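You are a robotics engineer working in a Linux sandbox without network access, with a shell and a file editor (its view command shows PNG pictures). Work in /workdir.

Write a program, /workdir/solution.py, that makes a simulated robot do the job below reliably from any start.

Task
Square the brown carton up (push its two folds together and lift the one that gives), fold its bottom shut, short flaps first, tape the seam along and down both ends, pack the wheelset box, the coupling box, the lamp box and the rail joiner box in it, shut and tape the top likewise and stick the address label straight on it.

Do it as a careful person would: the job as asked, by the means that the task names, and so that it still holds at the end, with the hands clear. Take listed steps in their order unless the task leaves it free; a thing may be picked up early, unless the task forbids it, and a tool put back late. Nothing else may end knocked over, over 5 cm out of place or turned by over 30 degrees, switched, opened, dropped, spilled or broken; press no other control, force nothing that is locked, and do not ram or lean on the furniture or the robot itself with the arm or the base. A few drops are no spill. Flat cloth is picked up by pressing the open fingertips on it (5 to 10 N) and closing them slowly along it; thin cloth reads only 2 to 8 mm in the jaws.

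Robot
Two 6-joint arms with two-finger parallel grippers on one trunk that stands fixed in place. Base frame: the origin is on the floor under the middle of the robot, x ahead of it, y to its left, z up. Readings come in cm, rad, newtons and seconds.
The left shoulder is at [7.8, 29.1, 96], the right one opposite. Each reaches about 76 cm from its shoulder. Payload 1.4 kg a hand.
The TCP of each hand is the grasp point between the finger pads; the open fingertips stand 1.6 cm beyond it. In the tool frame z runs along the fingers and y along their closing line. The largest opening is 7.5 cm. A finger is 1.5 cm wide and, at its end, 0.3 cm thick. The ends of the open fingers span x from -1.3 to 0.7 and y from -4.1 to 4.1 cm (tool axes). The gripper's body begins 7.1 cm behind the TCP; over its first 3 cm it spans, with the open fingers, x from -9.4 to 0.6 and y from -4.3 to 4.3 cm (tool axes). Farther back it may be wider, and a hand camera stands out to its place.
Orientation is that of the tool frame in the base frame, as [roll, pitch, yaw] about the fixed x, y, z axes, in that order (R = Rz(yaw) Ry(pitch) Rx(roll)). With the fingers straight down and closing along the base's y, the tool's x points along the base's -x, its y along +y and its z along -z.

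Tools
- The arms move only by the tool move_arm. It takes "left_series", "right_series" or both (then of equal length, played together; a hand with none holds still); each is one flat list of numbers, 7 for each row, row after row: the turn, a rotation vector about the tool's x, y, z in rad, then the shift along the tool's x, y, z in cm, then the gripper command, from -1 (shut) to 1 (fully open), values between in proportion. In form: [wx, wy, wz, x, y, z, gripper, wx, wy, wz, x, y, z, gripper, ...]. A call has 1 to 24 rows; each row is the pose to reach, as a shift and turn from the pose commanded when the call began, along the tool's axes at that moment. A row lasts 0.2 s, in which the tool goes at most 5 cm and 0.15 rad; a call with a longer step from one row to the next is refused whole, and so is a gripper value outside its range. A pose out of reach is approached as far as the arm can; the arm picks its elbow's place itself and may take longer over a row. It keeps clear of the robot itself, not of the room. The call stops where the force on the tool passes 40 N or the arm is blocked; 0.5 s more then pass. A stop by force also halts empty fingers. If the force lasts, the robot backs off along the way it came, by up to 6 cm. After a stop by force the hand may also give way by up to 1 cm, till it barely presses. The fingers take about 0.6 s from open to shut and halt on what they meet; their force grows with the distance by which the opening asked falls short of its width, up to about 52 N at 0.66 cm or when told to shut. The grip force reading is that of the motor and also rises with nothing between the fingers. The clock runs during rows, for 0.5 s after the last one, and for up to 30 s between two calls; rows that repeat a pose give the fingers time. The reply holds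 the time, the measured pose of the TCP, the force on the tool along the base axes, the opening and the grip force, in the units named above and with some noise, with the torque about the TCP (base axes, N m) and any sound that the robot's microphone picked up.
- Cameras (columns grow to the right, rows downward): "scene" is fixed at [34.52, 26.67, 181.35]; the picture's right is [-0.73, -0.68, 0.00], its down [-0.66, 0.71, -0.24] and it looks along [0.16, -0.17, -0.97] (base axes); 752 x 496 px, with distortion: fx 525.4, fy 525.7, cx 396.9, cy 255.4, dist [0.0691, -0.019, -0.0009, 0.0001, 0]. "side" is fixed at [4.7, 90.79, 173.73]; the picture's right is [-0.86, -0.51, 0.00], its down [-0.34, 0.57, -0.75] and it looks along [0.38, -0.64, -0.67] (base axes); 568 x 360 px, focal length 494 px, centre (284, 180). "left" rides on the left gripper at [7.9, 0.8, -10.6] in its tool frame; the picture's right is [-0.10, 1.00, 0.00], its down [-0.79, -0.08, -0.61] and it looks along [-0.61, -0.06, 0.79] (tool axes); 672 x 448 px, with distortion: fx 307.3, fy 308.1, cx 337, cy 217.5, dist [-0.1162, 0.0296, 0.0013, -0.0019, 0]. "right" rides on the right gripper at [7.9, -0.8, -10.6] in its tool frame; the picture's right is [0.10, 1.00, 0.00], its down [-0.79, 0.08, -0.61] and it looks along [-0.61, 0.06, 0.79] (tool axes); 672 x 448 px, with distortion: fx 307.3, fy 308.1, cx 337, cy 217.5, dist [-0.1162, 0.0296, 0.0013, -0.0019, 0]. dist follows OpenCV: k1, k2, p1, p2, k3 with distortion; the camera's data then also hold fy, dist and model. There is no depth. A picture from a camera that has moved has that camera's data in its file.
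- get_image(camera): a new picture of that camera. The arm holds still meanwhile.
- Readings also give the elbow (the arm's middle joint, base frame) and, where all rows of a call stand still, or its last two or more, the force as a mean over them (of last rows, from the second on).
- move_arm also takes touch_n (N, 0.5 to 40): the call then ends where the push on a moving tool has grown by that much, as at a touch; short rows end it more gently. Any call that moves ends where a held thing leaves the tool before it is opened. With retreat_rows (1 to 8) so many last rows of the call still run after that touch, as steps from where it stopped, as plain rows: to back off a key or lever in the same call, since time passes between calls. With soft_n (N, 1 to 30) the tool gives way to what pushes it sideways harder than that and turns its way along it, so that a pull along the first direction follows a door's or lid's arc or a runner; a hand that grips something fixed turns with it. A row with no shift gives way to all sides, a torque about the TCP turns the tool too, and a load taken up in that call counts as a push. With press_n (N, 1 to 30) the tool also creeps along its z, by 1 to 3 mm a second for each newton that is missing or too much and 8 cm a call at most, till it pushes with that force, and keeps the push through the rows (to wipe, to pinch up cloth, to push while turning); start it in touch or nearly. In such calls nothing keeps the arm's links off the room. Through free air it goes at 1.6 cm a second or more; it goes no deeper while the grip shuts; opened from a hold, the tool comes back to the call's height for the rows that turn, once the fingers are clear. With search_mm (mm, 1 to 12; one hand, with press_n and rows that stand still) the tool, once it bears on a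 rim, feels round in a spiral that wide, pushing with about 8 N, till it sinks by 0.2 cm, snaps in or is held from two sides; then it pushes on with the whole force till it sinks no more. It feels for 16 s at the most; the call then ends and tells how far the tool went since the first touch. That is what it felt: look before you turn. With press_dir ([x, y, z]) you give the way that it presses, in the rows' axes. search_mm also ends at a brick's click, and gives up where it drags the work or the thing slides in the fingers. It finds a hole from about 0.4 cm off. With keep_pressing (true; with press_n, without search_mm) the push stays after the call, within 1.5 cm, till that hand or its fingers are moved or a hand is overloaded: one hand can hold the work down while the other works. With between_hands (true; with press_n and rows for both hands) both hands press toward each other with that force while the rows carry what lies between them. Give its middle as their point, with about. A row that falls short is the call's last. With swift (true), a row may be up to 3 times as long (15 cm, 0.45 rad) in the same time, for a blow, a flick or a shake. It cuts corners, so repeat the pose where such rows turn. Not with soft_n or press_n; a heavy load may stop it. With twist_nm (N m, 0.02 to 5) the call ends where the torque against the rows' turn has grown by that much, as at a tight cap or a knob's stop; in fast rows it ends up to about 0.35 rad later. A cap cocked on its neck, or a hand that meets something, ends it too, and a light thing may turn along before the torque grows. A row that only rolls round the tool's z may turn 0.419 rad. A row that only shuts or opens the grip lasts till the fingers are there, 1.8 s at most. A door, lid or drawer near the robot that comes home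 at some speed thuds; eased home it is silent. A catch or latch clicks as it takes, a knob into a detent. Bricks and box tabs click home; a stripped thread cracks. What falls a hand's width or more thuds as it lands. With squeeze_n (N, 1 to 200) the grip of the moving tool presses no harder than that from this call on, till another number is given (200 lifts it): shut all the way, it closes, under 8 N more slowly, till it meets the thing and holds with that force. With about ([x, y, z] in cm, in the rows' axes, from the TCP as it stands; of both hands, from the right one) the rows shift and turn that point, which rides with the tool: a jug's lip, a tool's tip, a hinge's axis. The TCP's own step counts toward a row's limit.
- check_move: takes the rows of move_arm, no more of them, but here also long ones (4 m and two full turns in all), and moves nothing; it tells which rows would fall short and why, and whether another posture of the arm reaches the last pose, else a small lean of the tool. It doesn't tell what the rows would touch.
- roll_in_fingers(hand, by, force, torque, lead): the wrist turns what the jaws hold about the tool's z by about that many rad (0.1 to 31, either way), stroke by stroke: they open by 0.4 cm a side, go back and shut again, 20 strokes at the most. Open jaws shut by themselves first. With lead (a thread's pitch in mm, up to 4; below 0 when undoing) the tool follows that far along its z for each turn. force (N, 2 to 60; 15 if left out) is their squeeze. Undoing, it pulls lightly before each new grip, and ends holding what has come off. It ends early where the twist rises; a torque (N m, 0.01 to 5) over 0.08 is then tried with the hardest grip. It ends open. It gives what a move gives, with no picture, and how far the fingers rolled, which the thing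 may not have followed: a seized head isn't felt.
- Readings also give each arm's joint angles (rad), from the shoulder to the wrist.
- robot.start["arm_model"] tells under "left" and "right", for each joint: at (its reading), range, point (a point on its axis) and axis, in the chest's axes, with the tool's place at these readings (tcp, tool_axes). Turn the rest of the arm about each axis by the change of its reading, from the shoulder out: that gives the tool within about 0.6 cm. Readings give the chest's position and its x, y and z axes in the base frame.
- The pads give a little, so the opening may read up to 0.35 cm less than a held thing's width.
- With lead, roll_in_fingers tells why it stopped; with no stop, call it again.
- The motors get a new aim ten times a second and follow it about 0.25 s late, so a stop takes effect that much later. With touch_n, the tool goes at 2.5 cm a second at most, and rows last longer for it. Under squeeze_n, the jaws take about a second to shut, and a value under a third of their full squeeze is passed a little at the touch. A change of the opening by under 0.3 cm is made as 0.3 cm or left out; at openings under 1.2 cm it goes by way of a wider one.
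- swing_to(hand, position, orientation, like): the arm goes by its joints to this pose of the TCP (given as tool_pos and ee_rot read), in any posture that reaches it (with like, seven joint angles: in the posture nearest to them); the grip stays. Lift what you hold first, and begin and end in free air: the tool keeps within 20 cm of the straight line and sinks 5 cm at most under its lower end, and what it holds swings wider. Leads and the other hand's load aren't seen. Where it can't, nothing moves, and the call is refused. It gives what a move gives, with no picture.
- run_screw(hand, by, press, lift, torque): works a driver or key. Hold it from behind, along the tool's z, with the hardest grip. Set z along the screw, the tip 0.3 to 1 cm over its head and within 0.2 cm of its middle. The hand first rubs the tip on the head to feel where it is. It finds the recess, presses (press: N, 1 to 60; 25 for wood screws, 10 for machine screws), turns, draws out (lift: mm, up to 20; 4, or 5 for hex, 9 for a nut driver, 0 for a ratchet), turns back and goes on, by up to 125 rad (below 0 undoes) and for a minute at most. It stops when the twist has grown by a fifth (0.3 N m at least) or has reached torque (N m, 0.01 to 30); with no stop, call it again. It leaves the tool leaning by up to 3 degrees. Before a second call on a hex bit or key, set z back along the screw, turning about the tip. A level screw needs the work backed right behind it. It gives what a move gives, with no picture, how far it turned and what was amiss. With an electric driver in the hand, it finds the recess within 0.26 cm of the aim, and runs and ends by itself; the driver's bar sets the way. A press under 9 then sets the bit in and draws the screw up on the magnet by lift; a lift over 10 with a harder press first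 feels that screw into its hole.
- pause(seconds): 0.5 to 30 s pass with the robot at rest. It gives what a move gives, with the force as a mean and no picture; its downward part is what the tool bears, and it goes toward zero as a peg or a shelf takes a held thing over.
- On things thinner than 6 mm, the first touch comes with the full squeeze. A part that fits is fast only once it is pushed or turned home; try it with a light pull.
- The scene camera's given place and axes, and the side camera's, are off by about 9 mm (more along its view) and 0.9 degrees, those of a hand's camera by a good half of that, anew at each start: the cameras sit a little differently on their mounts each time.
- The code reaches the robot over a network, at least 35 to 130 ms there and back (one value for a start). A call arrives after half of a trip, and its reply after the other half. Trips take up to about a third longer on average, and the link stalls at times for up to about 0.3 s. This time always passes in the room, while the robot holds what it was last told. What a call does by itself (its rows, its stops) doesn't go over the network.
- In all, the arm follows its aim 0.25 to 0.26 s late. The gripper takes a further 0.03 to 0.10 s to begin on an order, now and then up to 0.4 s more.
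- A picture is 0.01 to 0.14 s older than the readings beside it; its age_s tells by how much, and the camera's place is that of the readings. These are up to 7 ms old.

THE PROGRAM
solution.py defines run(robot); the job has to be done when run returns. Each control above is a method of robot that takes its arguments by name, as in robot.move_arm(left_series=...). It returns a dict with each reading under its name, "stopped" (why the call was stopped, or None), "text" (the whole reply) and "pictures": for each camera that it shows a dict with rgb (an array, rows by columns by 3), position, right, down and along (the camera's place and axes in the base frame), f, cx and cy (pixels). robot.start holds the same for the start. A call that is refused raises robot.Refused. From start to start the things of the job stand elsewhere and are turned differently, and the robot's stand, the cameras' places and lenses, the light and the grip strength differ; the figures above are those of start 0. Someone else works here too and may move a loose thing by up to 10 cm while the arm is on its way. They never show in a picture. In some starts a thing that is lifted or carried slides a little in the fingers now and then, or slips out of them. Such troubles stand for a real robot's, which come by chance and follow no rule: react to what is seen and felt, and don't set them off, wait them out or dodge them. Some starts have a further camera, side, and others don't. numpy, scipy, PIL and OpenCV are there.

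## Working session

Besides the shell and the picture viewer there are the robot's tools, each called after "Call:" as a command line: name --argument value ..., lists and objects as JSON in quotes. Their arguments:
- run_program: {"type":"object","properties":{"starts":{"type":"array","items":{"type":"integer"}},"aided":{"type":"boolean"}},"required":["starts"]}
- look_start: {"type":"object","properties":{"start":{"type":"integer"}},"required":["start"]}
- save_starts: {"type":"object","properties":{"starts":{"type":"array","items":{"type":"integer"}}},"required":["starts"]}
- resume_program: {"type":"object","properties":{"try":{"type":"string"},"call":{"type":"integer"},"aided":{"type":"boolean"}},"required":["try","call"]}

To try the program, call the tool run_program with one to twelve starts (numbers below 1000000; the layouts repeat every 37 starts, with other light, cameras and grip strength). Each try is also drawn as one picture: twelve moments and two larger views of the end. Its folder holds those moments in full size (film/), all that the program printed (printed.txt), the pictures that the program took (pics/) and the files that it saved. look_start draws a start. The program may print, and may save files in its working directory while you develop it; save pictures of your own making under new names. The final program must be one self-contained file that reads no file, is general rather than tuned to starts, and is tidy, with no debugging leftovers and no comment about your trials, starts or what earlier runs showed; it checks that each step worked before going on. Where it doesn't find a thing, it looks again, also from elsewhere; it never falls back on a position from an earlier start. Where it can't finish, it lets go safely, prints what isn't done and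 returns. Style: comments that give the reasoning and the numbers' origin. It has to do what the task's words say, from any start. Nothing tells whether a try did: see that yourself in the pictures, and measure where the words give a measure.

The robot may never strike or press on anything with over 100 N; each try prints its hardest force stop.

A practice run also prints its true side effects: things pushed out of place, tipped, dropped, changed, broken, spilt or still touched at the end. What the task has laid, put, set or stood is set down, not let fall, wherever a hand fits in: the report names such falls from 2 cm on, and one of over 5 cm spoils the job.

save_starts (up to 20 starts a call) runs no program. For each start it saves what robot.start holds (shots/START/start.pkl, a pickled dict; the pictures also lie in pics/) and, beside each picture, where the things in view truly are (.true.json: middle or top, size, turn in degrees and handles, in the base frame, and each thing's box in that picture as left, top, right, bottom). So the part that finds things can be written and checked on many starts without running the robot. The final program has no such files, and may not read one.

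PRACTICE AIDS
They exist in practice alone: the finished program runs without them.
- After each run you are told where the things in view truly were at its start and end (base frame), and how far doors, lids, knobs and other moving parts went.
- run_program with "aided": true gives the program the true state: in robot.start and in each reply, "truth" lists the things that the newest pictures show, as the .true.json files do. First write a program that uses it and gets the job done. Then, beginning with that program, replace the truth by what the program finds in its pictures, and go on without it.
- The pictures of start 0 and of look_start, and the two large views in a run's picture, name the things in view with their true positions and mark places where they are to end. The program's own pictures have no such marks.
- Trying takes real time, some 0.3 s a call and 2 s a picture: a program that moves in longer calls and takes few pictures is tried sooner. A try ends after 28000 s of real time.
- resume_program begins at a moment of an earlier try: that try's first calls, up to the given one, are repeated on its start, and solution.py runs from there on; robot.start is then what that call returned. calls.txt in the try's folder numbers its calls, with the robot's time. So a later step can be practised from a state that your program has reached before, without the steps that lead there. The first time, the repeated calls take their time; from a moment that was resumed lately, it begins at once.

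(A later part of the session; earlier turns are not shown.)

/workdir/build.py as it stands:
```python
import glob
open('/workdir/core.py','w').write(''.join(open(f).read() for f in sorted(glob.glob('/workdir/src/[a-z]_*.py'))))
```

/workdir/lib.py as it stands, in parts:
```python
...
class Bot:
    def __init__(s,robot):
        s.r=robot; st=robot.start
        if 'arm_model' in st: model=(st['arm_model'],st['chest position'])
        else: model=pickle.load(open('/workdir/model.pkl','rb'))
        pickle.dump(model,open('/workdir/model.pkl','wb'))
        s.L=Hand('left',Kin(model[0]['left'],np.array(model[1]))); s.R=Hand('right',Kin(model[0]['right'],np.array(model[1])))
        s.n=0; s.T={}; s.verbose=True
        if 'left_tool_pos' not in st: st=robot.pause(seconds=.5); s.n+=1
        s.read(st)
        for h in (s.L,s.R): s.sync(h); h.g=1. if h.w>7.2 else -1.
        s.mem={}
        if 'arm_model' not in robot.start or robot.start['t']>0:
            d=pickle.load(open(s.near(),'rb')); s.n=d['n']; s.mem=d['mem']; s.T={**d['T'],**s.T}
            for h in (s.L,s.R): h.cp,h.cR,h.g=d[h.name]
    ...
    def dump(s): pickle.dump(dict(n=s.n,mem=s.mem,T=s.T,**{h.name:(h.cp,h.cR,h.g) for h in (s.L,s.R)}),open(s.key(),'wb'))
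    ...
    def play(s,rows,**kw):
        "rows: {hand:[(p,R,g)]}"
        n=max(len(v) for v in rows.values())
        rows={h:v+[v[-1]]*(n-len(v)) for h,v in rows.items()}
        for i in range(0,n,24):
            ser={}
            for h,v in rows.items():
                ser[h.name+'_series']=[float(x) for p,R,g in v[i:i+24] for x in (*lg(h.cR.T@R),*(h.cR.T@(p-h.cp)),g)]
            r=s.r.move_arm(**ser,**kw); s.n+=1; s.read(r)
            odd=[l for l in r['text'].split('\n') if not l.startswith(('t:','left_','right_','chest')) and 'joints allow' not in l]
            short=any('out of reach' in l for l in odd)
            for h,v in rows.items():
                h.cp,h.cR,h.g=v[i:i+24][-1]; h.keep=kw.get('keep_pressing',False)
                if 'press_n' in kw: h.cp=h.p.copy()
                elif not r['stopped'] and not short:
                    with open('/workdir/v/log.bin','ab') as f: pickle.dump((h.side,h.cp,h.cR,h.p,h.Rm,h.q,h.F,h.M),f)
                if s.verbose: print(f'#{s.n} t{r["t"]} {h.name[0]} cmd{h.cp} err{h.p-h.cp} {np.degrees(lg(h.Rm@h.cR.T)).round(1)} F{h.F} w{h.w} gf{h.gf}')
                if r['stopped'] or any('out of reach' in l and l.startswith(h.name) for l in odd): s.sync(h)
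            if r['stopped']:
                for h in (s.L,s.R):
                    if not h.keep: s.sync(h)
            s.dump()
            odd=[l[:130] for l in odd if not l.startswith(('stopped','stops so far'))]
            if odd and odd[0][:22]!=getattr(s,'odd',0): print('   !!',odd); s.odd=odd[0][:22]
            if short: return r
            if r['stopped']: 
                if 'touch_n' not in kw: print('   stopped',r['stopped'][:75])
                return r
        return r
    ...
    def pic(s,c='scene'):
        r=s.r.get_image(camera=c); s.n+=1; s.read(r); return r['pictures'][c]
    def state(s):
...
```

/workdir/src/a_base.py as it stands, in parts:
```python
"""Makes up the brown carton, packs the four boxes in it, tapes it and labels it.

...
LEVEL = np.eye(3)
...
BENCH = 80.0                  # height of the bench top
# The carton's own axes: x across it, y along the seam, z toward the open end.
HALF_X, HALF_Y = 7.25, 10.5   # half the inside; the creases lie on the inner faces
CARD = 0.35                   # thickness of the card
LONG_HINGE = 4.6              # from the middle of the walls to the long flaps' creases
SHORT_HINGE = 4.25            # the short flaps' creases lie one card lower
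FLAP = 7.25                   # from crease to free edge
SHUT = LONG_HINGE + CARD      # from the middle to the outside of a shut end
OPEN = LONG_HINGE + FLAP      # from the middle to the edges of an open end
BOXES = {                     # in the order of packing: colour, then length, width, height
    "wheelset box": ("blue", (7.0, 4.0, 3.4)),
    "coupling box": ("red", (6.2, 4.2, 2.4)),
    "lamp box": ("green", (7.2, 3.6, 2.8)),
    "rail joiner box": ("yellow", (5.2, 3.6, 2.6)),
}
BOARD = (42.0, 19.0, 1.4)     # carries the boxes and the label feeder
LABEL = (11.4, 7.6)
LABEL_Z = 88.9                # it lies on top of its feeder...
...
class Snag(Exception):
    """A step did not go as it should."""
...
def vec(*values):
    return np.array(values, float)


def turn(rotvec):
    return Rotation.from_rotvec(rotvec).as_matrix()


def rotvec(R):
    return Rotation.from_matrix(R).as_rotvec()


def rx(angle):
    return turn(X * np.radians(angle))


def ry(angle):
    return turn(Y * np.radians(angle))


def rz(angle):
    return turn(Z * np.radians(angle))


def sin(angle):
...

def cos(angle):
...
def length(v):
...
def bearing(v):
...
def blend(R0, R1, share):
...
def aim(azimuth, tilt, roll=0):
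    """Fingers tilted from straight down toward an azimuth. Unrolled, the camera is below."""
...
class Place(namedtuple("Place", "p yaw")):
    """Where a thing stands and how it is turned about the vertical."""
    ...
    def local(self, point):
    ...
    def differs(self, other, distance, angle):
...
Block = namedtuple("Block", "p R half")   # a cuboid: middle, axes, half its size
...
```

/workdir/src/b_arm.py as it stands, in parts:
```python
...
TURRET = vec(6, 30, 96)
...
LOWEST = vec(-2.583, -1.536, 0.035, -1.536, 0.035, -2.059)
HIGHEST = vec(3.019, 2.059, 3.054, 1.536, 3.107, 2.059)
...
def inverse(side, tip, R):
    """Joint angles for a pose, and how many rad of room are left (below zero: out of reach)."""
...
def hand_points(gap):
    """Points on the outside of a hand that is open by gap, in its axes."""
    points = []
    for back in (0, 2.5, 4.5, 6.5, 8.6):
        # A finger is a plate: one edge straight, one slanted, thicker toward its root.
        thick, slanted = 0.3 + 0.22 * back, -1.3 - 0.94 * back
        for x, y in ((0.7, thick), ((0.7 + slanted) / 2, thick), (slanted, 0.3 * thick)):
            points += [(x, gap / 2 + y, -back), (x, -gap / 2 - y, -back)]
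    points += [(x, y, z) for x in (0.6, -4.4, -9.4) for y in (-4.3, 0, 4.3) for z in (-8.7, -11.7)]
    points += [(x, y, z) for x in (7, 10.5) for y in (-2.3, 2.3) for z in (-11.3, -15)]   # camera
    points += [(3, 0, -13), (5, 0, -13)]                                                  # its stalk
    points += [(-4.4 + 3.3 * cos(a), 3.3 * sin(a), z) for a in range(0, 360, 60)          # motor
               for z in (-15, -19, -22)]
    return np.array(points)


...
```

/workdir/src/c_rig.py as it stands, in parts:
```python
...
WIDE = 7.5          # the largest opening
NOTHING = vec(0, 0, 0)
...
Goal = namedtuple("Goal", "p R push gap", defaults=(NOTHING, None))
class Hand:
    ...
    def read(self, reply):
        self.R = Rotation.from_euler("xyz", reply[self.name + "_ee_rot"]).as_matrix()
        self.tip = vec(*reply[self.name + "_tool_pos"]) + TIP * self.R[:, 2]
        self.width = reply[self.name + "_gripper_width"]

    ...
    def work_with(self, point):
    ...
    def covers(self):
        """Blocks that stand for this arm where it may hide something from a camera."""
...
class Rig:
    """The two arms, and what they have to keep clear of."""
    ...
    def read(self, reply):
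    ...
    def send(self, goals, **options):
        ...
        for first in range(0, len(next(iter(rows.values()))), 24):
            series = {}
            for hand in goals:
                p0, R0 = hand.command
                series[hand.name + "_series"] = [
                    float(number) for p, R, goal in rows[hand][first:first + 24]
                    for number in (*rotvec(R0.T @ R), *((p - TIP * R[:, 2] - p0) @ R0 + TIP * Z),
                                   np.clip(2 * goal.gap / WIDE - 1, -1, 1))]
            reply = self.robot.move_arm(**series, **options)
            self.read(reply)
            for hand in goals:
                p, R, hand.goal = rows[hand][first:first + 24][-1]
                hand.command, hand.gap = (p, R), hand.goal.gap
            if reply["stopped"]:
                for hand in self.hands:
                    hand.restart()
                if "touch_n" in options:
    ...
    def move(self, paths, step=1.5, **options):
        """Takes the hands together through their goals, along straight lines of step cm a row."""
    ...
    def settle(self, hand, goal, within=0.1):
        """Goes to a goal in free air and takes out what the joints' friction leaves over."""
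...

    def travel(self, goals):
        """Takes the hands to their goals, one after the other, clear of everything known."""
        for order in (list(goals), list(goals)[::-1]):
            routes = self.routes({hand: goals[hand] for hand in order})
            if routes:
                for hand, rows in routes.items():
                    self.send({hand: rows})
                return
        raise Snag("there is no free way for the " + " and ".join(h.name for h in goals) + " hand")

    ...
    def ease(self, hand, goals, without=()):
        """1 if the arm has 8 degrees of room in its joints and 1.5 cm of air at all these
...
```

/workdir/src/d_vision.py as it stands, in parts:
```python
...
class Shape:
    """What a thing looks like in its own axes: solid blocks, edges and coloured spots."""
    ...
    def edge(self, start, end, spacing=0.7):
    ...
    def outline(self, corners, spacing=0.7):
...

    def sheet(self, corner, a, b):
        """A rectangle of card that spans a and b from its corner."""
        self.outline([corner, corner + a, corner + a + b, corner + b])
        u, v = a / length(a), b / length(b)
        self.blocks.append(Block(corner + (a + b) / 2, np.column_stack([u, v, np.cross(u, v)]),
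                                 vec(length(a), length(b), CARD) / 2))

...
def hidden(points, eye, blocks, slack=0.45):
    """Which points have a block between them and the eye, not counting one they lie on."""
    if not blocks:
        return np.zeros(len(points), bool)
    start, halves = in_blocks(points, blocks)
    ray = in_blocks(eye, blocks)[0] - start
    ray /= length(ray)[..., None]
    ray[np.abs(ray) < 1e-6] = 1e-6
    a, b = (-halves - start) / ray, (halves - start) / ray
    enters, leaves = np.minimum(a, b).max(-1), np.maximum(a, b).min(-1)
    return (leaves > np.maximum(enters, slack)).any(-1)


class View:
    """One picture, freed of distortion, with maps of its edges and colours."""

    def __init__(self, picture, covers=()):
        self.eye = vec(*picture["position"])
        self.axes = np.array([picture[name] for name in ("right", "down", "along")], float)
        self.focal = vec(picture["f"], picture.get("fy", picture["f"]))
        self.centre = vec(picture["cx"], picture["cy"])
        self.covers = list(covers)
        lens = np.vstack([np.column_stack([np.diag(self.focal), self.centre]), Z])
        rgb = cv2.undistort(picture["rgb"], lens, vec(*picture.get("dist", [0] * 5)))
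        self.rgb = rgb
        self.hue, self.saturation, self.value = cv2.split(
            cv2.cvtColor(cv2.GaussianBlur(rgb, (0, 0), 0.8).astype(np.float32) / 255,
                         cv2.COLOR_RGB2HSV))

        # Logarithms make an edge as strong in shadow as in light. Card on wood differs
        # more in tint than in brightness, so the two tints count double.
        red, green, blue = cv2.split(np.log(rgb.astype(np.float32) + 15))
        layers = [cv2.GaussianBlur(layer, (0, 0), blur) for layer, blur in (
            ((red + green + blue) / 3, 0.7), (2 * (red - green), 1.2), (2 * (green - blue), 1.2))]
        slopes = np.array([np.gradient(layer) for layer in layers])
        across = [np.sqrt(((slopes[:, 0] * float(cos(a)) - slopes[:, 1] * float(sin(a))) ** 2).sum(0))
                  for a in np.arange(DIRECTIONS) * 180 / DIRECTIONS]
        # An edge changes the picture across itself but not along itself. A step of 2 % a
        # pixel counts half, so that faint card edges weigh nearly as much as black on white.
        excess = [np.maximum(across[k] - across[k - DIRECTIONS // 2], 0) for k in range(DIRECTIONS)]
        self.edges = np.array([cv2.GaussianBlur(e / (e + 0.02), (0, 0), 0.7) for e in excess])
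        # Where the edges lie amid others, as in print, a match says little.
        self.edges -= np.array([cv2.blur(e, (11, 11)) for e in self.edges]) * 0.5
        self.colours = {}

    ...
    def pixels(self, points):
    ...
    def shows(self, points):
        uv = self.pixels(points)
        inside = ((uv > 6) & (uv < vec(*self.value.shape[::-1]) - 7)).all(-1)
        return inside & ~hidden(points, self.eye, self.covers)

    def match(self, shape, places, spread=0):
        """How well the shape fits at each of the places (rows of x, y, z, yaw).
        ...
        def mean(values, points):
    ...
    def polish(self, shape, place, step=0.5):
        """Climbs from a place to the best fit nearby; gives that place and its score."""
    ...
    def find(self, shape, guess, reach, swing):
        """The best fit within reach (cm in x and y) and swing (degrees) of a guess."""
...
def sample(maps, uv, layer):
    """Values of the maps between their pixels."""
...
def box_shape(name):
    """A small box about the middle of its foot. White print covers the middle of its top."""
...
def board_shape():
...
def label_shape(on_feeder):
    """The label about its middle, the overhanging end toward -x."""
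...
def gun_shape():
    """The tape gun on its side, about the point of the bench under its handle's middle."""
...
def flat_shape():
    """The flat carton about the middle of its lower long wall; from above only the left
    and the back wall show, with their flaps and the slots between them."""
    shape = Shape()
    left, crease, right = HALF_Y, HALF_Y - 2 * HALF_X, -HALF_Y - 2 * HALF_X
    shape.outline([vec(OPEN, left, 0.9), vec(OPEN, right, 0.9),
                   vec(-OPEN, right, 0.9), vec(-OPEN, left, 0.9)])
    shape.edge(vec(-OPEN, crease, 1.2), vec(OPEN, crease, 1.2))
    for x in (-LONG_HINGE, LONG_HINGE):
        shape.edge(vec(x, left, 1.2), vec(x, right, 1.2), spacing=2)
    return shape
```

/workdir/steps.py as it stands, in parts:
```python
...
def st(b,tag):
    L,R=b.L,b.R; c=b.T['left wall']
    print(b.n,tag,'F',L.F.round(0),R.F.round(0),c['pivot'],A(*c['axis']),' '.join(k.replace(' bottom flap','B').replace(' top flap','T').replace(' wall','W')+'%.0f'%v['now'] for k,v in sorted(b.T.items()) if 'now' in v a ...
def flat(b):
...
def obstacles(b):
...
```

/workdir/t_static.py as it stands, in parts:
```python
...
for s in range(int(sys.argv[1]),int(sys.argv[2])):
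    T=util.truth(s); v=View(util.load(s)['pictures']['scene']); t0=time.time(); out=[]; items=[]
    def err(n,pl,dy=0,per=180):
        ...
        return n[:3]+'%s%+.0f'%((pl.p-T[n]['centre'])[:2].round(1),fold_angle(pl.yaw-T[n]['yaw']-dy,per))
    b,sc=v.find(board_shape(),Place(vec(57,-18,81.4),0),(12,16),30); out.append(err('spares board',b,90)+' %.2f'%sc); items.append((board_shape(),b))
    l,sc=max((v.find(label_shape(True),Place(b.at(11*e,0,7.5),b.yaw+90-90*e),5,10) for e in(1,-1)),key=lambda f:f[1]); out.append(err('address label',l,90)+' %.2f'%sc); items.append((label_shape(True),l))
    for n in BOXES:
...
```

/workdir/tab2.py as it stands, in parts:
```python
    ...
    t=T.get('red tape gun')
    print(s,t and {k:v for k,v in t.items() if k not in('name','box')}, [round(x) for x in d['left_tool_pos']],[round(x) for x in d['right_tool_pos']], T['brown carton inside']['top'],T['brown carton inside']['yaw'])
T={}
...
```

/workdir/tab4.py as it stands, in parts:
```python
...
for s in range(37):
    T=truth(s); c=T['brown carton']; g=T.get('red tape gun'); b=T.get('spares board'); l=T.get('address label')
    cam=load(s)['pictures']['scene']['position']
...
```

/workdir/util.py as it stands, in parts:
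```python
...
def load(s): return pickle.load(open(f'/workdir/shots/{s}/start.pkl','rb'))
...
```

```bash
cd /workdir/src && python3 - <<'E'
import re
s=open('a_base.py').read()
s=s.replace('''HALF_X, HALF_Y = 7.25, 10.5   # half the inside; the creases lie on the inner faces
CARD = 0.35                   # thickness of the card
''','''HALF_X, HALF_Y = 7.25, 10.5   # half the inside; the walls' creases lie on their inner faces
CARD = 0.35                   # thickness of the card
MID_X, MID_Y = HALF_X + CARD / 2, HALF_Y + CARD / 2   # the flaps hinge in the card's middle
END = HALF_Y + CARD           # from the middle to the outside of an end wall
''').replace('SHUT = LONG_HINGE + CARD      #','SHUT = LONG_HINGE + CARD / 2  #')
open('a_base.py','w').write(s)
s=open('b_arm.py').read()
s=s.replace('for back in (0, 2.5, 4.5, 6.5, 8.6):','for back in (0, 1.5, 3, 5, 7, 8.6):')
open('b_arm.py','w').write(s)
s=open('c_rig.py').read()
s=s.replace('''    def travel(self, goals):''','''    def feel(self, goals, before=1.0, beyond=2.0, stride=0.4):
        """Edges the hands along their pushes till they meet something near their goals, and
        leaves them bearing on it. Gives how much farther off it was, averaged over the hands.

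        The force reading is swamped by friction, but a hand that stops following is plain.
        """
        ways = {hand: goal.push / length(goal.push) for hand, goal in goals.items()}

        def at(depth):
            return {hand: [goal._replace(p=goal.p + ways[hand] * depth, push=NOTHING)]
                    for hand, goal in goals.items()}

        def reached():
            return np.mean([(hand.p - goal.p) @ ways[hand] for hand, goal in goals.items()])

        # The run-up turns the joints' friction the way it will act from here on.
        self.move({hand: far + at(-before)[hand] for hand, far in at(-before - 1).items()}, step=0.8)
        last = reached()
        lag = np.clip(-before - last, 0, 0.4)
        for depth in np.arange(stride - before, beyond, stride):
            self.move(at(depth))
            if reached() - last < 0.45 * stride:
                offset = reached() + lag
                self.move({hand: [goal._replace(p=goal.p + ways[hand] * offset)]
                           for hand, goal in goals.items()})
                return offset
            last = reached()
        raise Snag("nothing was felt where it should be")

    def travel(self, goals):''')
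open('c_rig.py','w').write(s)
s=open('d_vision.py').read()
s=s.replace('''    ray /= length(ray)[..., None]
''','''    distance = length(ray)
    ray /= distance[..., None]
''').replace("return (leaves > np.maximum(enters, slack)).any(-1)","return ((leaves > np.maximum(enters, slack)) & (leaves < distance)).any(-1)")
s=s.replace('''    def __init__(self, picture, covers=()):''','''    def __init__(self, picture, covers=(), shrink=1):''')
s=s.replace('''        self.focal = vec(picture["f"], picture.get("fy", picture["f"]))
        self.centre = vec(picture["cx"], picture["cy"])
''','''        self.focal = vec(picture["f"], picture.get("fy", picture["f"])) / shrink
        self.centre = (vec(picture["cx"], picture["cy"]) + 0.5) / shrink - 0.5
''')
s=s.replace('''        rgb = cv2.undistort(picture["rgb"], lens, vec(*picture.get("dist", [0] * 5)))
        self.rgb = rgb
''','''        distortion = vec(*picture.get("dist", [0] * 5))
        rgb = cv2.resize(picture["rgb"], None, fx=1 / shrink, fy=1 / shrink, interpolation=cv2.INTER_AREA)
        filled = cv2.undistort(np.ones(rgb.shape[:2], np.float32), lens, distortion)
        self.filled = cv2.erode(filled, np.ones((7, 7)), borderValue=0)
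        self.rgb = rgb = cv2.undistort(rgb, lens, distortion)
''')
s=s.replace('''        uv = self.pixels(points)
        inside = ((uv > 6) & (uv < vec(*self.value.shape[::-1]) - 7)).all(-1)
        return''','''        inside = sample(self.filled[None], self.pixels(points), 0) > 0.9
        return''')
s+='''

def fingertip_shape(hand, view):
    """The outline of the last 3 cm of the shut fingers, drawn at the height of their tips."""
    points = hand_points(0)
    points = points[points[:, 2] >= -3]
    rays = hand.tip + points @ hand.R.T - view.eye
    level = view.eye - hand.tip + rays * (hand.tip - view.eye)[2] / rays[:, 2:]
    hull = cv2.convexHull(level[:, :2].astype(np.float32), returnPoints=False)[:, 0]
    shape = Shape()
    for a, b in zip(hull, np.roll(hull, 1)):
        if max(points[a, 2], points[b, 2]) > -3:
            shape.edge(level[a], level[b], spacing=0.2)
    shape.spots["dark"] = (level + level.mean(0)) / 2
    return shape


class Carton(namedtuple("Carton", "place lying foot_shut shear near far left right",
                        defaults=(0,) * 5)):
    """The opened carton. Its place is the middle of its walls. The end that is worked on
    next is up, or faces the robot while it lies; the other end is its foot. Shear is how
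    many degrees its corners are out of square, the far (or upper) wall to the left.
    The last four are how far the flaps of the working end are folded."""

    def grounded(self):
        """The same, with its middle at the height that the bench gives it."""
        height = MID_X * cos(self.shear) + CARD / 2 if self.lying else SHUT if self.foot_shut else OPEN
        return self._replace(place=self.place._replace(p=vec(*self.place.p[:2], BENCH + height)))

    def shape(self):
        shape = Shape()
        across, along, up = (ry(-90) if self.lying else LEVEL).T
        slant = across * cos(self.shear) + along * sin(self.shear)
        walls = ((-slant * MID_X, along * MID_Y, LONG_HINGE, self.near),
                 (slant * MID_X, along * MID_Y, LONG_HINGE, self.far),
                 (along * MID_Y, slant * MID_X, SHORT_HINGE, self.left),
                 (-along * MID_Y, slant * MID_X, SHORT_HINGE, self.right))
        for middle, half, hinge, fold in walls:
            inward = np.cross(up, half) / length(half)
            inward *= -np.sign(inward @ middle)
            foot = hinge if self.foot_shut else hinge + FLAP
            shape.sheet(middle - half - up * foot, 2 * half, up * (foot + hinge), open_end=abs(fold) < 25)
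            shape.sheet(middle - half * 0.97 + up * hinge, 1.94 * half,
                        FLAP * (up * cos(fold) + inward * sin(fold)), open_start=True)
        return shape

    def block(self):
        flaps = min(self.near, self.far, self.left, self.right)
        top, foot = SHUT + FLAP * max(cos(flaps), 0), SHUT if self.foot_shut else OPEN
        long = 2 * (END + MID_X * abs(sin(self.shear)))
        if self.lying:
            return block(self.place, ((foot - top) / 2, 0, 0), (top + foot, long, 2 * MID_X + CARD))
        return block(self.place, (0, 0, (top - foot) / 2), (2 * MID_X + CARD, long, top + foot))

    def fit(self, view, unknown, reach, swing):
        """The carton as the view shows it, and the score. The unknown angles are tried in
        turn, and the place is mended after each round."""
        place, score = view.find(self.shape(), self.place, reach, swing)
        carton = self._replace(place=place)
        for steps in (np.arange(-3, 4) * 12, np.arange(-3, 4) * 3) if unknown else ():
            for name in unknown:
                scale = 0.5 if name == "shear" else 1
                tries = [carton._replace(**{name: getattr(carton, name) + step * scale}).grounded()
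                         for step in steps]
                carton = max(tries, key=lambda c: view.match(c.shape(), np.array([[*c.place.p, c.place.yaw]]))[0])
            place, score = view.polish(carton.shape(), carton.place)
            carton = carton._replace(place=place)
        return carton, score
'''
s=s.replace('''    def sheet(self, corner, a, b):
        """A rectangle of card that spans a and b from its corner."""
        self.outline([corner, corner + a, corner + a + b, corner + b])
''','''    def sheet(self, corner, a, b, open_start=False, open_end=False):
        """A rectangle of card that spans a and b from its corner. An end that runs on into
        the next sheet is open: it shows no edge."""
        self.edge(corner, corner + b)
        self.edge(corner + a, corner + a + b)
        for start, is_open in ((corner, open_start), (corner + b, open_end)):
            if not is_open:
                self.edge(start, start + a)
''')
open('d_vision.py','w').write(s)
E
cat > e_job.py <<'E'


# ---------------------------------------------------------------------------------------
# The job
# ---------------------------------------------------------------------------------------

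# For the things that lie about: shape, least score of a true match, middle and size.
THINGS = {
    "board": (board_shape(), 0.4, (0, 0, -BOARD[2] / 2), BOARD),
    "label": (label_shape(True), 0.7, (1.4, 0, -3.75), (14.2, 12, 7.5)),
    "gun": (gun_shape(), 0.45, (9.3, 1.75, 2.9), (30.7, 12.5, 5.8)),
    "flat carton": (flat_shape(), 0.2, (0, -HALF_X, 0.6), (2 * OPEN, 2 * (HALF_X + HALF_Y), 1.2)),
    **{name: (box_shape(name), 0.42, (0, 0, size[2] / 2), size) for name, (_, size) in BOXES.items()},
}
CARTON_SCORE = 0.2

# The gun is worked with the fingers 4 cm ahead of its handle's middle and the tool's x
# toward its nose: only so can the wrist roll it through the whole stroke.
WORKING_GRIP = 4, 0, 0.5
ROLLER = vec(19.5, 3.3, -2.4)      # its middle, from the fingertips
ROLLER_RADIUS = 1.25
GUN_WEIGHT = vec(7.5, 0, -1.9), -4.3 * Z
GUN_BALLS = ([(x, 0, -2.4, 2) for x in (-9, -5, -1)]
             + [(9 + 4 * cos(a), -2.45 + 4 * sin(a), z, 1.6) for a in range(0, 360, 45) for z in (-3.8, -1)]
             + [(x, y, z, 1.4) for x, y in ((19.5, 3.3), (17, 1), (15, 2.5)) for z in (-3.9, -0.9)])

# The carton is worked on with its right end turned toward the right arm, which can then
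# reach round to the far flap while the left hand brings the gun from the near side.
WORK_YAW = -22


class Job:
    def __init__(self, robot):
        self.robot = robot
        self.rig = Rig(robot)
        self.left, self.right = self.rig.hands
        self.places = {}
        self.carton = None
        self.scene_error = NOTHING, LEVEL

    def steps(self):
        """What is to be done, in order."""
        close = (("fold the short flaps of the {}", self.fold_short_flaps),
                 ("fold the long flaps of the {}", self.fold_long_flaps),
                 ("tape the {}", self.tape))
        return [("find the things", self.survey),
                ("lay the tape gun ready", self.park_gun),
                ("square the carton up", self.square),
                ("stand the carton bottom up", self.stand_up),
                *[(name.format("bottom"), step) for name, step in close],
                ("turn the carton over", self.turn_over),
                *[("pack the " + name, partial(self.pack, name)) for name in BOXES],
                *[(name.format("top"), step) for name, step in close],
                ("put the tape gun back", self.return_gun),
                ("stick the label on", self.stick_label)]

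    # -- Looking ------------------------------------------------------------------------

    def look(self, camera="scene"):
        picture = self.robot.get_image(camera=camera)["pictures"][camera]
        view = View(picture, self.left.covers() + self.right.covers(), 1 if camera == "scene" else 2)
        if camera == "scene":
            self.correct(view)
        return view

    def correct(self, view):
        shift, turned = self.scene_error
        view.eye, view.axes = view.eye + shift, view.axes @ turned.T

    def rest(self, *hands):
        """Takes the hands out to the sides, in front of the bench and out of the view."""
        goals = {hand: Goal(vec(29, 55 * hand.side, 100), aim(47 * hand.side, 30))
                 for hand in hands or self.rig.hands if not len(hand.cargo)}
        goals = {hand: goal for hand, goal in goals.items() if length(goal.p - hand.p) > 3}
        if goals:
            self.rig.travel(goals)

    def note(self, name, place):
        self.places[name] = place
        self.rig.obstacles[name] = [block(place, *THINGS[name][2:])]

    def note_carton(self, carton):
        self.carton = carton.grounded()
        self.rig.obstacles["carton"] = [self.carton.block()]

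    def spot(self, view, name, guesses, reach, swing):
        """Notes the thing's place if the view shows it near one of the guesses."""
        shape, enough = THINGS[name][:2]
        place, score = max((view.find(shape, guess, reach, swing) for guess in guesses),
                           key=lambda fit: fit[1])
        if score > enough:
            self.note(name, place)
        return score > enough

    def search(self, name):
        """Finds a thing that is no longer where it was: from above, else from the hands."""
        last = self.places[name]
        self.rest()
        if self.spot(self.look(), name, [last], 12, 60):
            return
        hand = self.left if last.p[1] > 5 else self.right
        toward = last.p - TURRET * (1, hand.side, 1)
        for azimuth in bearing(toward) + vec(0, 25, -25):
            self.rig.travel({hand: Goal(last.p + rz(azimuth) @ vec(-9, 0, 22), aim(azimuth, 25))})
            if self.spot(self.look(hand.name), name, [last], 12, 45):
                return
        raise Snag(f"the {name} is not to be found")

    def reach_for(self, name, goals_of, camera):
        """Travels to goals beside a thing, and makes sure that it hasn't been moved since."""
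        shape, enough = THINGS[name][:2]
        for _ in range(4):
            self.rig.travel(goals_of(self.places[name]))
            place, score = self.look(camera).find(shape, self.places[name], 2.5, 10)
            # A hand's camera is itself about half a centimetre off.
            if score > 0.8 * enough and not place.differs(self.places[name], 1.6, 9):
                return self.places[name]
            self.search(name)
        raise Snag(f"the {name} keeps being elsewhere")

    def see_carton(self, *unknown, clear=True):
        """Measures the carton's place and the named angles."""
        for _ in range(2):
            if clear:
                self.rest()
            view = self.look()
            for reach, swing in ((3, 10), (13, 40)):
                carton, score = self.carton.fit(view, unknown, reach, swing)
                if score > CARTON_SCORE:
                    return self.note_carton(carton)
        raise Snag("the carton is not to be seen as it should be")

    def approach(self, goals_of):
        """Travels to goals beside the carton, and makes sure that it hasn't been moved."""
        for _ in range(3):
            self.rig.travel(goals_of(self.carton.place))
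            carton, score = self.carton.fit(self.look(), (), 2, 5)
            if score > 0.7 * CARTON_SCORE and not carton.place.differs(self.carton.place, 0.8, 3):
                return self.carton.place
            self.see_carton()
        raise Snag("the carton keeps being elsewhere")

    def survey(self):
        # Till the things are found, all that is lower than the feeder counts as taken.
        # Behind the work stands the instruction card.
        self.rig.obstacles = {"bench": [Block(vec(100, 0, BENCH - 20), LEVEL, vec(73, 200, 20))],
                              "card": [Block(vec(80, 25, 95), LEVEL, vec(15, 27, 15))],
                              "unseen": [Block(vec(65, 0, BENCH), LEVEL, vec(35, 70, 9))]}
        self.calibrate()
        self.rest()
        view = self.look()
        found = self.spot(view, "board", [Place(vec(57, -18, BENCH + BOARD[2]), 0)], (12, 16), 35)
        if found:
            board = self.places["board"]
            ends = [Place(board.at(11 * end, 0, LABEL_Z - board.p[2]), board.yaw + 90 - 90 * end)
                    for end in (1, -1)]
            found = (self.spot(view, "label", ends, 6, 15)
                     and all(self.spot(view, name, [board], (20, 10), 30) for name in BOXES))
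        if not (found and self.spot(view, "flat carton", [Place(vec(48, 20, BENCH), 0)], (10, 18), 35)):
            raise Snag("not everything is in view")
        guess = Place(vec(42, 42, BENCH), 0)
        if not self.spot(view, "gun", [guess], (10, 18), 35):
            self.places["gun"] = guess
            self.search("gun")
        del self.rig.obstacles["unseen"]
        self.gun_home = self.places["gun"]
        corners = np.array([board.at(x * BOARD[0] / 2, y * BOARD[1] / 2, 0) for x in (-1, 1) for y in (-1, 1)])
        # There is bench at least as near as the board and the gun's butt, which lie on it.
        self.front = min(corners[:, 0].min(), self.gun_home.at(-6.5, 0, 0)[0])
        self.board_edge = corners[:, 1].max()

    def calibrate(self):
        """The scene camera is a centimetre and a degree off. Show it the fingertips, flat
        side up, over the middle of the work, and correct it so that it agrees with them."""
        self.scene_error = NOTHING, LEVEL
        tips, rays = [], []
        for x, inward, azimuth, tilt in ((50, 7, 60, 72), (45, 10, 25, 65)):
            self.rig.travel({hand: Goal(vec(x, 15 + hand.side * inward, 93),
                                        aim(20 - hand.side * (azimuth + 10), tilt, 90 * hand.side), gap=0)
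                             for hand in self.rig.hands})
            view = self.look()
            view.covers = []
            for hand in self.rig.hands:
                place, score = view.find(fingertip_shape(hand, view), Place(hand.tip, 0), 5, 0)
                if score > 0.7:
                    tips.append(hand.tip)
                    rays.append((place.p - view.eye) / length(place.p - view.eye))
        if len(tips) < 2:
            raise Snag("the scene camera doesn't show the fingertips")
        # Least squares for a shift and a turn, each in units of its usual size: 0.3 cm for
        # a fingertip, 0.7 cm and half a degree an axis for the camera.
        terms, misses = [np.eye(6)], [np.zeros(6)]
        for tip, ray in zip(tips, rays):
            across = np.eye(3) - np.outer(ray, ray)
            swung = np.cross(np.eye(3), ray).T * length(tip - view.eye)
            terms.append(np.hstack([across * 0.7, swung * np.radians(0.5)]) / 0.3)
            misses.append(across @ (tip - view.eye) / 0.3)
        error = np.linalg.lstsq(np.vstack(terms), np.hstack(misses), rcond=None)[0]
        self.scene_error = error[:3] * 0.7, turn(error[3:] * np.radians(0.5))

    # -- The tape gun ---------------------------------------------------------------------

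    def grasp_gun(self, spot, roll):
        """Shuts the left hand on the handle at a spot in the gun's axes."""
        rig, hand = self.rig, self.left

        def over(gun):
            return {hand: Goal(gun.at(*spot) + 7 * Z, aim(gun.yaw, 0, roll), gap=WIDE)}

        gun = self.reach_for("gun", over, "left")
        rig.go(hand, Goal(gun.at(*spot), aim(gun.yaw, 0, roll)))
        rig.grip(hand, 0, squeeze_n=200)
        if not 1.5 < hand.width < 3:   # the handle is 2.2 cm thick
            self.let_gun_go()
            raise Snag("the fingers missed the gun's handle")
        return gun

    def let_gun_go(self):
        self.rig.grip(self.left, WIDE)
        self.rig.shift(self.left, 7 * Z, step=2.5)

    def slide_gun(self, target):
        """Slides the gun over the bench. It turns about its handle with its nose far from
        the robot, so it goes outward before it turns to the left, and turns back first."""
        spot = 0, 0, 0.8
        gun = self.grasp_gun(spot, 0)
        via = Place(target.p, gun.yaw) if target.yaw > gun.yaw else Place(gun.p, target.yaw)
        self.rig.go(self.left, *[Goal(place.at(*spot), aim(place.yaw, 0)) for place in (via, target)], step=2)
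        self.let_gun_go()
        self.note("gun", target)

    def park_gun(self):
        """Lays the gun out of the carton's way, nose to the left, where the wrist can
        take it from both sides."""
        first = max(50, self.places["flat carton"].p[1] + 22, self.flat_spot().p[1] + 22)
        spots = [Place(vec(self.front + x, first + y, BENCH), yaw)
                 for y in (0, -2, -4) for x in (9, 7.5, 6) for yaw in (98, 103, 108)]

        def grasps(gun):
            return [Goal(gun.at(*spot) + up * Z, aim(gun.yaw, 0, roll))
                    for spot, roll in (((0, 0, 0.8), 0), (WORKING_GRIP, 180)) for up in (0, 7)]

        self.gun_park = self.rig.choose(self.left, spots, grasps, without=("gun", "flat carton"))
        self.slide_gun(self.gun_park)

    def return_gun(self):
        self.slide_gun(self.gun_home)

    def take_gun(self):
        hand = self.left
        self.grasp_gun(WORKING_GRIP, 180)
        del self.rig.obstacles["gun"]
        hand.weight, hand.cargo = GUN_WEIGHT, GUN_BALLS
        self.rig.shift(hand, NOTHING, 6 * Z)

    def lay_gun_down(self):
        hand, gun = self.left, self.gun_park
        hand.work_with(NOTHING)
        down = Goal(gun.at(*WORKING_GRIP), aim(gun.yaw, 0, 180))
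        self.rig.travel({hand: down._replace(p=down.p + 5 * Z)})
        self.rig.go(hand, down._replace(p=down.p + 0.5 * Z), step=0.8)
        hand.weight, hand.cargo = (NOTHING, NOTHING), ()
        self.rig.go(hand, down)
        self.let_gun_go()
        self.note("gun", gun)

    # -- Squaring -------------------------------------------------------------------------

    def flat_spot(self):
        """Where both hands get at the folds: the right one needs 4 cm beside the board."""
        return Place(vec(np.clip(self.front + 11, 45, 49), max(20, self.board_edge + 29), BENCH), -6)

    def drag_flat(self, target):
        """Slides the flat carton with a fingertip on each of its upper walls."""
        styles = {self.left: (2, 3, aim(0, 15)), self.right: (2, -17, aim(40, 25, -20))}

        def tips(place, height, force=0):
            return {hand: Goal(place.at(x, y, height), place.R @ R, -force * Z, 0)
                    for hand, (x, y, R) in styles.items()}

        flat = self.reach_for("flat carton", partial(tips, height=5), "scene")
        stations = tips(flat, 1.3), tips(flat, 0.9, 6), tips(target, 0.9, 6), tips(target, 1.3), tips(target, 5)
        self.rig.move({hand: [goals[hand] for goals in stations] for hand in styles}, step=1)
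        self.note("flat carton", target)
        self.search("flat carton")

    def square(self):
        if self.carton is None:
            if self.places["flat carton"].differs(self.flat_spot(), 2.5, 9):
                self.drag_flat(self.flat_spot())
            self.raise_wall()
        self.lean_over()
        self.see_carton("shear")
        if abs(self.carton.shear) > 12:
            raise Snag("the carton doesn't stay square")

    def raise_wall(self):
        """Pushes the folds together and lifts the right one till its wall is upright.

        The left fingertip stands on the bench as a stop. The right one has to bear on the
        fold at the height of the crease, a little over half a centimetre up: then the two
        layers part as it lifts. Higher or lower, the whole carton is lifted shut.
        """
        rig, left, right = self.rig, self.left, self.right
        stop_pose = rz(15) @ ry(-12) @ aim(-90, 24, 90)
        low_pose = rz(-12) @ ry(-14) @ rx(30) @ aim(0, 0)
        wall = 2 * HALF_X

        def beside(flat, height=2):
            return {left: Goal(flat.at(0.3, HALF_Y + 1.5, height), flat.R @ stop_pose, gap=0),
                    right: Goal(flat.at(0.3, -HALF_Y - wall - 1.5, height), flat.R @ low_pose, gap=0)}

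        def arc(angle, force, high_pose):
            radius = -along * cos(angle) + Z * sin(angle)
            return Goal(start + along * wall - 0.5 * Z + radius * wall,
                        flat.R @ blend(low_pose, high_pose, (angle - 20) / 60), -radius * force)

        for height in (0.65, 0.8, 0.5, 0.65, 0.95, 0.35):
            flat = self.reach_for("flat carton", beside, "scene")
            along = flat.R @ Y
            rig.move({hand: [goal._replace(push=-6 * Z)] for hand, goal in beside(flat, 0).items()}, step=0.5)
            stop, foot = left.tip, right.tip
            rig.move({left: [Goal(stop, left.goal.R, 8 * left.goal.R[:, 2] - 2 * Z)],
                      right: [Goal(foot + height * Z, right.goal.R)]})
            rig.settle(right, Goal(foot + height * Z, right.goal.R), within=0.07)
            rig.shift(right, 4 * along, step=0.5)
            start, chord = right.tip, length(right.tip - left.tip)
            rig.go(right, *[Goal(start + up * Z, flat.R @ low_pose, along * force)
                            for up, force in ((1, 3.5), (3, 3.5), (3, 10), (3, 16), (3, 4))], step=0.5)
            high_pose = rig.choose(right, [rz(5) @ ry(-a) @ rx(b) @ aim(0, 0) for a, b in ((32, 32), (38, 37), (44, 42))],
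                                   lambda pose: [arc(a, 2, pose) for a in (50, 90)], without=("flat carton",))
            rig.go(right, arc(20, 3.5, high_pose), arc(30, 3, high_pose), step=1)
            # With the wall raised by 30 degrees, the folds are 1.2 cm closer than when flat.
            if length(right.tip - left.tip) < chord - 0.6:
                break
            rig.go(right, arc(15, 3, high_pose), Goal(start, flat.R @ low_pose, along * 2), step=1)
            rig.move({hand: [Goal(p + 0.5 * Z, hand.goal.R), Goal(p + 3 * Z + hand.side * along, hand.goal.R)]
                      for hand, p in ((left, stop), (right, foot))})
            self.note("flat carton", Place(vec(*(stop - flat.R @ vec(0.3, HALF_Y + 0.4, 0))[:2], BENCH), flat.yaw))
        else:
            raise Snag("the flat carton doesn't open")
        rig.go(right, *[arc(a, 2.5, high_pose) for a in range(40, 90, 10)], step=1.2)
        rig.go(left, Goal(stop + 0.5 * Z + along, left.goal.R), Goal(stop + 3 * Z + 4 * along, left.goal.R))
        rig.go(right, arc(90, 2.5, high_pose), step=1.2)
        del rig.obstacles["flat carton"]
        self.note_carton(Carton(Place(start + along * (wall + HALF_Y + 0.3) - flat.R @ X * 0.3, flat.yaw), True, False))

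    def lean_over(self):
        """The creases spring back by about 50 degrees. So the carton is leant 45 degrees
        past square by a fingertip on its upper wall, and kept so while they creep."""
        rig, left, right = self.rig, self.left, self.right
        place, begin = self.carton.place, int(90 + self.carton.shear)
        pose = place.R @ ry(-25) @ aim(-90, 20, 90)
        # The creases of the lower wall lie one card up, and the fingertip two more above that.
        pivot = vec(*place.at(0, -2 - HALF_X * sin(self.carton.shear), 0)[:2], BENCH + 2 * CARD)

        def on_top(angle, radius):
            return Goal(pivot + place.R @ vec(0, -cos(angle), sin(angle)) * radius, pose, gap=0)

        top = on_top(begin, 2 * HALF_X)
        rig.travel({left: top._replace(p=top.p + 3 * Z)})
        pivot += Z * -rig.feel({left: top._replace(p=top.p + 0.3 * Z, push=-5 * Z)}) + 0.3 * Z
        if length(right.tip - place.p) < 20:
            rig.shift(right, 1.5 * Z - place.R @ Y * 3)
        rig.go(left, *[on_top(a, 13.9) for a in range(begin, 125, 10)], on_top(130, 14.1), on_top(136, 14.1), step=1.2)
        rig.pause(10)
        rig.go(left, *[on_top(a, 14.3) for a in (130, 120, 110, 100, 88)], on_top(88, 18), step=1.2)
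        self.note_carton(self.carton._replace(shear=0))

    # -- Turning --------------------------------------------------------------------------

    def tumble(self, grip, radius, after):
        """A quarter turn, near side up. The carton is pinched between two fingertips on its
        end walls, at grip (x and z), off its centre of mass toward the side that is to come
        up. Lifted by radius, it swings round under its own weight; it is set down as after.
        """
        rig = self.rig
        after = after.grounded()
        end = Place(after.place.at(grip[1], 0, -grip[0]), after.place.yaw)
        # Swinging, the far side reaches out by the radius, which must stay short of the card.
        high = Place(vec(min(end.p[0] - 2, 61 - radius), end.p[1], BENCH + radius + 0.6), end.yaw)

        def path(place):
            start = Place(place.at(grip[0], 0, grip[1]), place.yaw)
            return [start, Place(start.p + (high.p - start.p) * (0.4, 0.15, 0.5), start.yaw), high,
                    Place(end.p + end.R @ vec(-1.5, 0, 1.2), end.yaw), Place(end.p + 0.1 * Z, end.yaw)]

        def touch(hand, style, axis, half, force=0):
            azimuth, tilt = style
            R = aim(axis.yaw / 2 - hand.side * azimuth, tilt, 90 * hand.side)
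            # The corner on the camera's side is the one that touches.
            return Goal(axis.at(0, hand.side * half, 0) - 0.7 * R[:, 0], R, axis.R @ Y * -hand.side * force, 0)

        styles = {hand: rig.choose(hand, [(first - less, tilt) for tilt in (70, 62, 54) for less in (0, 8, 16)],
                                   lambda style: [touch(hand, style, axis, half) for axis in path(self.carton.place)
                                                  for half in (END, END + 3)], without=("carton",))
                  for hand, first in ((self.left, 65), (self.right, 72))}

        def pinch(axis, half, force=0):
            return {hand: touch(hand, style, axis, half, force) for hand, style in styles.items()}

        def follow(stations):
            rig.move({hand: [goals[hand] for goals in stations] for hand in styles}, step=1)

        axes = path(self.approach(lambda place: pinch(path(place)[0], END + 3)))
        # 4 N hold the carton's 1 N with room to spare, and still let it swing.
        half = END - rig.feel(pinch(axes[0], END, 4), before=0.9, beyond=1.3, stride=0.3)
        follow([pinch(axis, half, 4) for axis in axes[1:3]])
        rig.pause(2)
        follow([pinch(axis, half, 4) for axis in axes[3:]])
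        follow([pinch(axes[-1], half + away) for away in (1, 3.5)])
        self.note_carton(after)

    def work_spot(self, least_y, from_board):
        return Place(vec(np.clip(self.front + 10, 45, 48), max(least_y, self.board_edge + from_board), 0), WORK_YAW)

    def stand_up(self):
        self.tumble((-2.8, 0), np.hypot(OPEN + 2.8, MID_X),
                    self.carton._replace(place=self.work_spot(14, 16.5), lying=False))
        self.see_carton("shear")

    def turn_over(self):
        """Two more quarter turns. The open flaps draw the centre of mass 1.1 cm their way.
        The carton ends farther left, to leave room for handing the boxes over."""
        spot = self.work_spot(25, 28)
        if not self.carton.foot_shut:
            self.tumble((-4, -1.1), np.hypot(OPEN - 1.1, MID_X + 4), Carton(spot, True, True))
            self.see_carton()
        self.tumble((-3.4, 0), np.hypot(SHUT + 3.4, MID_X), Carton(spot, False, True))
        self.see_carton()

    # -- Folding --------------------------------------------------------------------------

    def fold_short_flaps(self):
        """Both at once, so that the pushes cancel. They spring back by two fifths of their
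        deepest fold, so they are pushed as far into the carton as they go."""
        rig = self.rig
        fingers = hand_points(0)
        fingers = fingers[fingers[:, 2] > -8] + 0.3 * X

        def on_flap(hand, style, place, angle, force=0, off=0):
            azimuth, roll, x = style
            R = aim(-hand.side * azimuth, np.interp(angle, (60, 134), (60, 28)), hand.side * roll)
            inward = -hand.side * Y
            outward, normal = inward * sin(angle) + Z * cos(angle), Z * sin(angle) - inward * cos(angle)
            radius = np.interp(angle, (40, 60), (5, 5.6))
            points = fingers @ R.T
            stands_off = -(points @ normal)[points @ outward + radius < FLAP].min()
            tip = (vec(x, hand.side * MID_Y, SHORT_HINGE) + outward * radius
                   + normal * (stands_off + CARD / 2 + off) + 0.3 * R[:, 0])
            return Goal(place.at(*tip), place.R @ R, place.R @ -normal * force, 0)

        begin = {self.left: self.carton.left, self.right: self.carton.right}
        styles = {hand: rig.choose(hand, [(70, 35, 0), (60, 45, 0), (45, 40, -0.5), (30, 30, -1)],
                                   lambda style: [on_flap(hand, style, self.carton.place, a, off=off)
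                                                  for a, off in ((0, 3), (70, 3), (90, 0), (134, 0))],
                                   without=("carton",))
                  for hand in rig.hands}
        place = self.approach(lambda place: {hand: on_flap(hand, styles[hand], place, begin[hand], off=3)
                                             for hand in rig.hands})

        def fold(stations, step):
            rig.move({hand: [on_flap(hand, styles[hand], place, max(a, begin[hand]), *more) for a, *more in stations]
                      for hand in rig.hands}, step=step)

        # A crease takes about 30 N cm once it yields.
        fold([(0,), (10, 2), (20, 4)] + [(a, 5.5) for a in (30, 40, *range(54, 135, 10))], 0.7)
        rig.pause(2)
        fold([(120, 4), (105, 2), (90, 1), (75,), (70, 0, 2), (40, 0, 4)], 1.5)
        self.note_carton(self.carton._replace(left=80, right=80, shear=0))
        self.see_carton("shear", "left", "right")
        if min(self.carton.left, self.carton.right) < 62:
            raise Snag("a short flap stands up again")

    def fold_long_flaps(self):
        """Creases the long flaps, the far one first, so that they lean well in."""
        for name, side in (("far", 1), ("near", -1)):
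            if getattr(self.carton, name) < 33:
                self.roll_flap(name, side)
                self.see_carton("near", "far")
        if min(self.carton.near, self.carton.far) < 33:
            raise Snag("a long flap stands up again")

    def roll_flap(self, name, side):
        """Takes a long flap by its right corner and rolls it in about its crease. A push
        would slide the light carton; a twist doesn't. The short flaps' edges would jam the
        first long flap, so the left hand keeps them down till that flap lies over them."""
        rig, left, right = self.rig, self.left, self.right
        begin = getattr(self.carton, name)

        def corner(place, tilt, angle, out=0, down=0, gap=None):
            R = ry(-side * angle)
            tip = vec(side * MID_X, 0, LONG_HINGE - down) + R @ vec(0, -7.6 - out, 4.6)
            return Goal(place.at(*tip), place.R @ R @ aim(90, tilt), gap=gap)

        def over_gap(place, z, gap):
            return Goal(place.at(-2.2 - 0.2 * max(z - 6.5, 0), 0, z), place.R @ aim(0, 24), gap=gap)

        tilt = rig.choose(right, (78, 70, 62), lambda tilt: [
            corner(self.carton.place, tilt, a, out, gap=4.5) for a, out in ((0, 6), (45, 6), (80, 0))],
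            without=("carton",))
        first = side > 0

        def ready(place):
            goals = {right: corner(place, tilt, begin, out=6, gap=4.5)}
            return {left: over_gap(place, OPEN + 2, 3), **goals} if first else goals

        place = self.approach(ready)
        if first:
            # The open fingers span the gap between the short flaps with half a centimetre to
            # spare. Spreading them in the gap first centres the carton under them.
            rig.go(left, over_gap(place, 6.5, 3), over_gap(place, 3.9, 3))
            rig.go(left, over_gap(place, 3.9, 5), over_gap(place, 3.9, 6), over_gap(place, 3.9, 6))
            rig.go(left, over_gap(place, 3.9, 5), over_gap(place, 6.8, 5), over_gap(place, 6.8, WIDE))
            rig.go(left, over_gap(place, 3.7, WIDE), step=0.6)
        rig.go(right, corner(place, tilt, begin))
        rig.grip(right, 0, squeeze_n=200)
        try:
            if right.width < 0.12:
                raise Snag("the fingers missed the flap")
            # Bearing down a little keeps the twist from lifting the carton.
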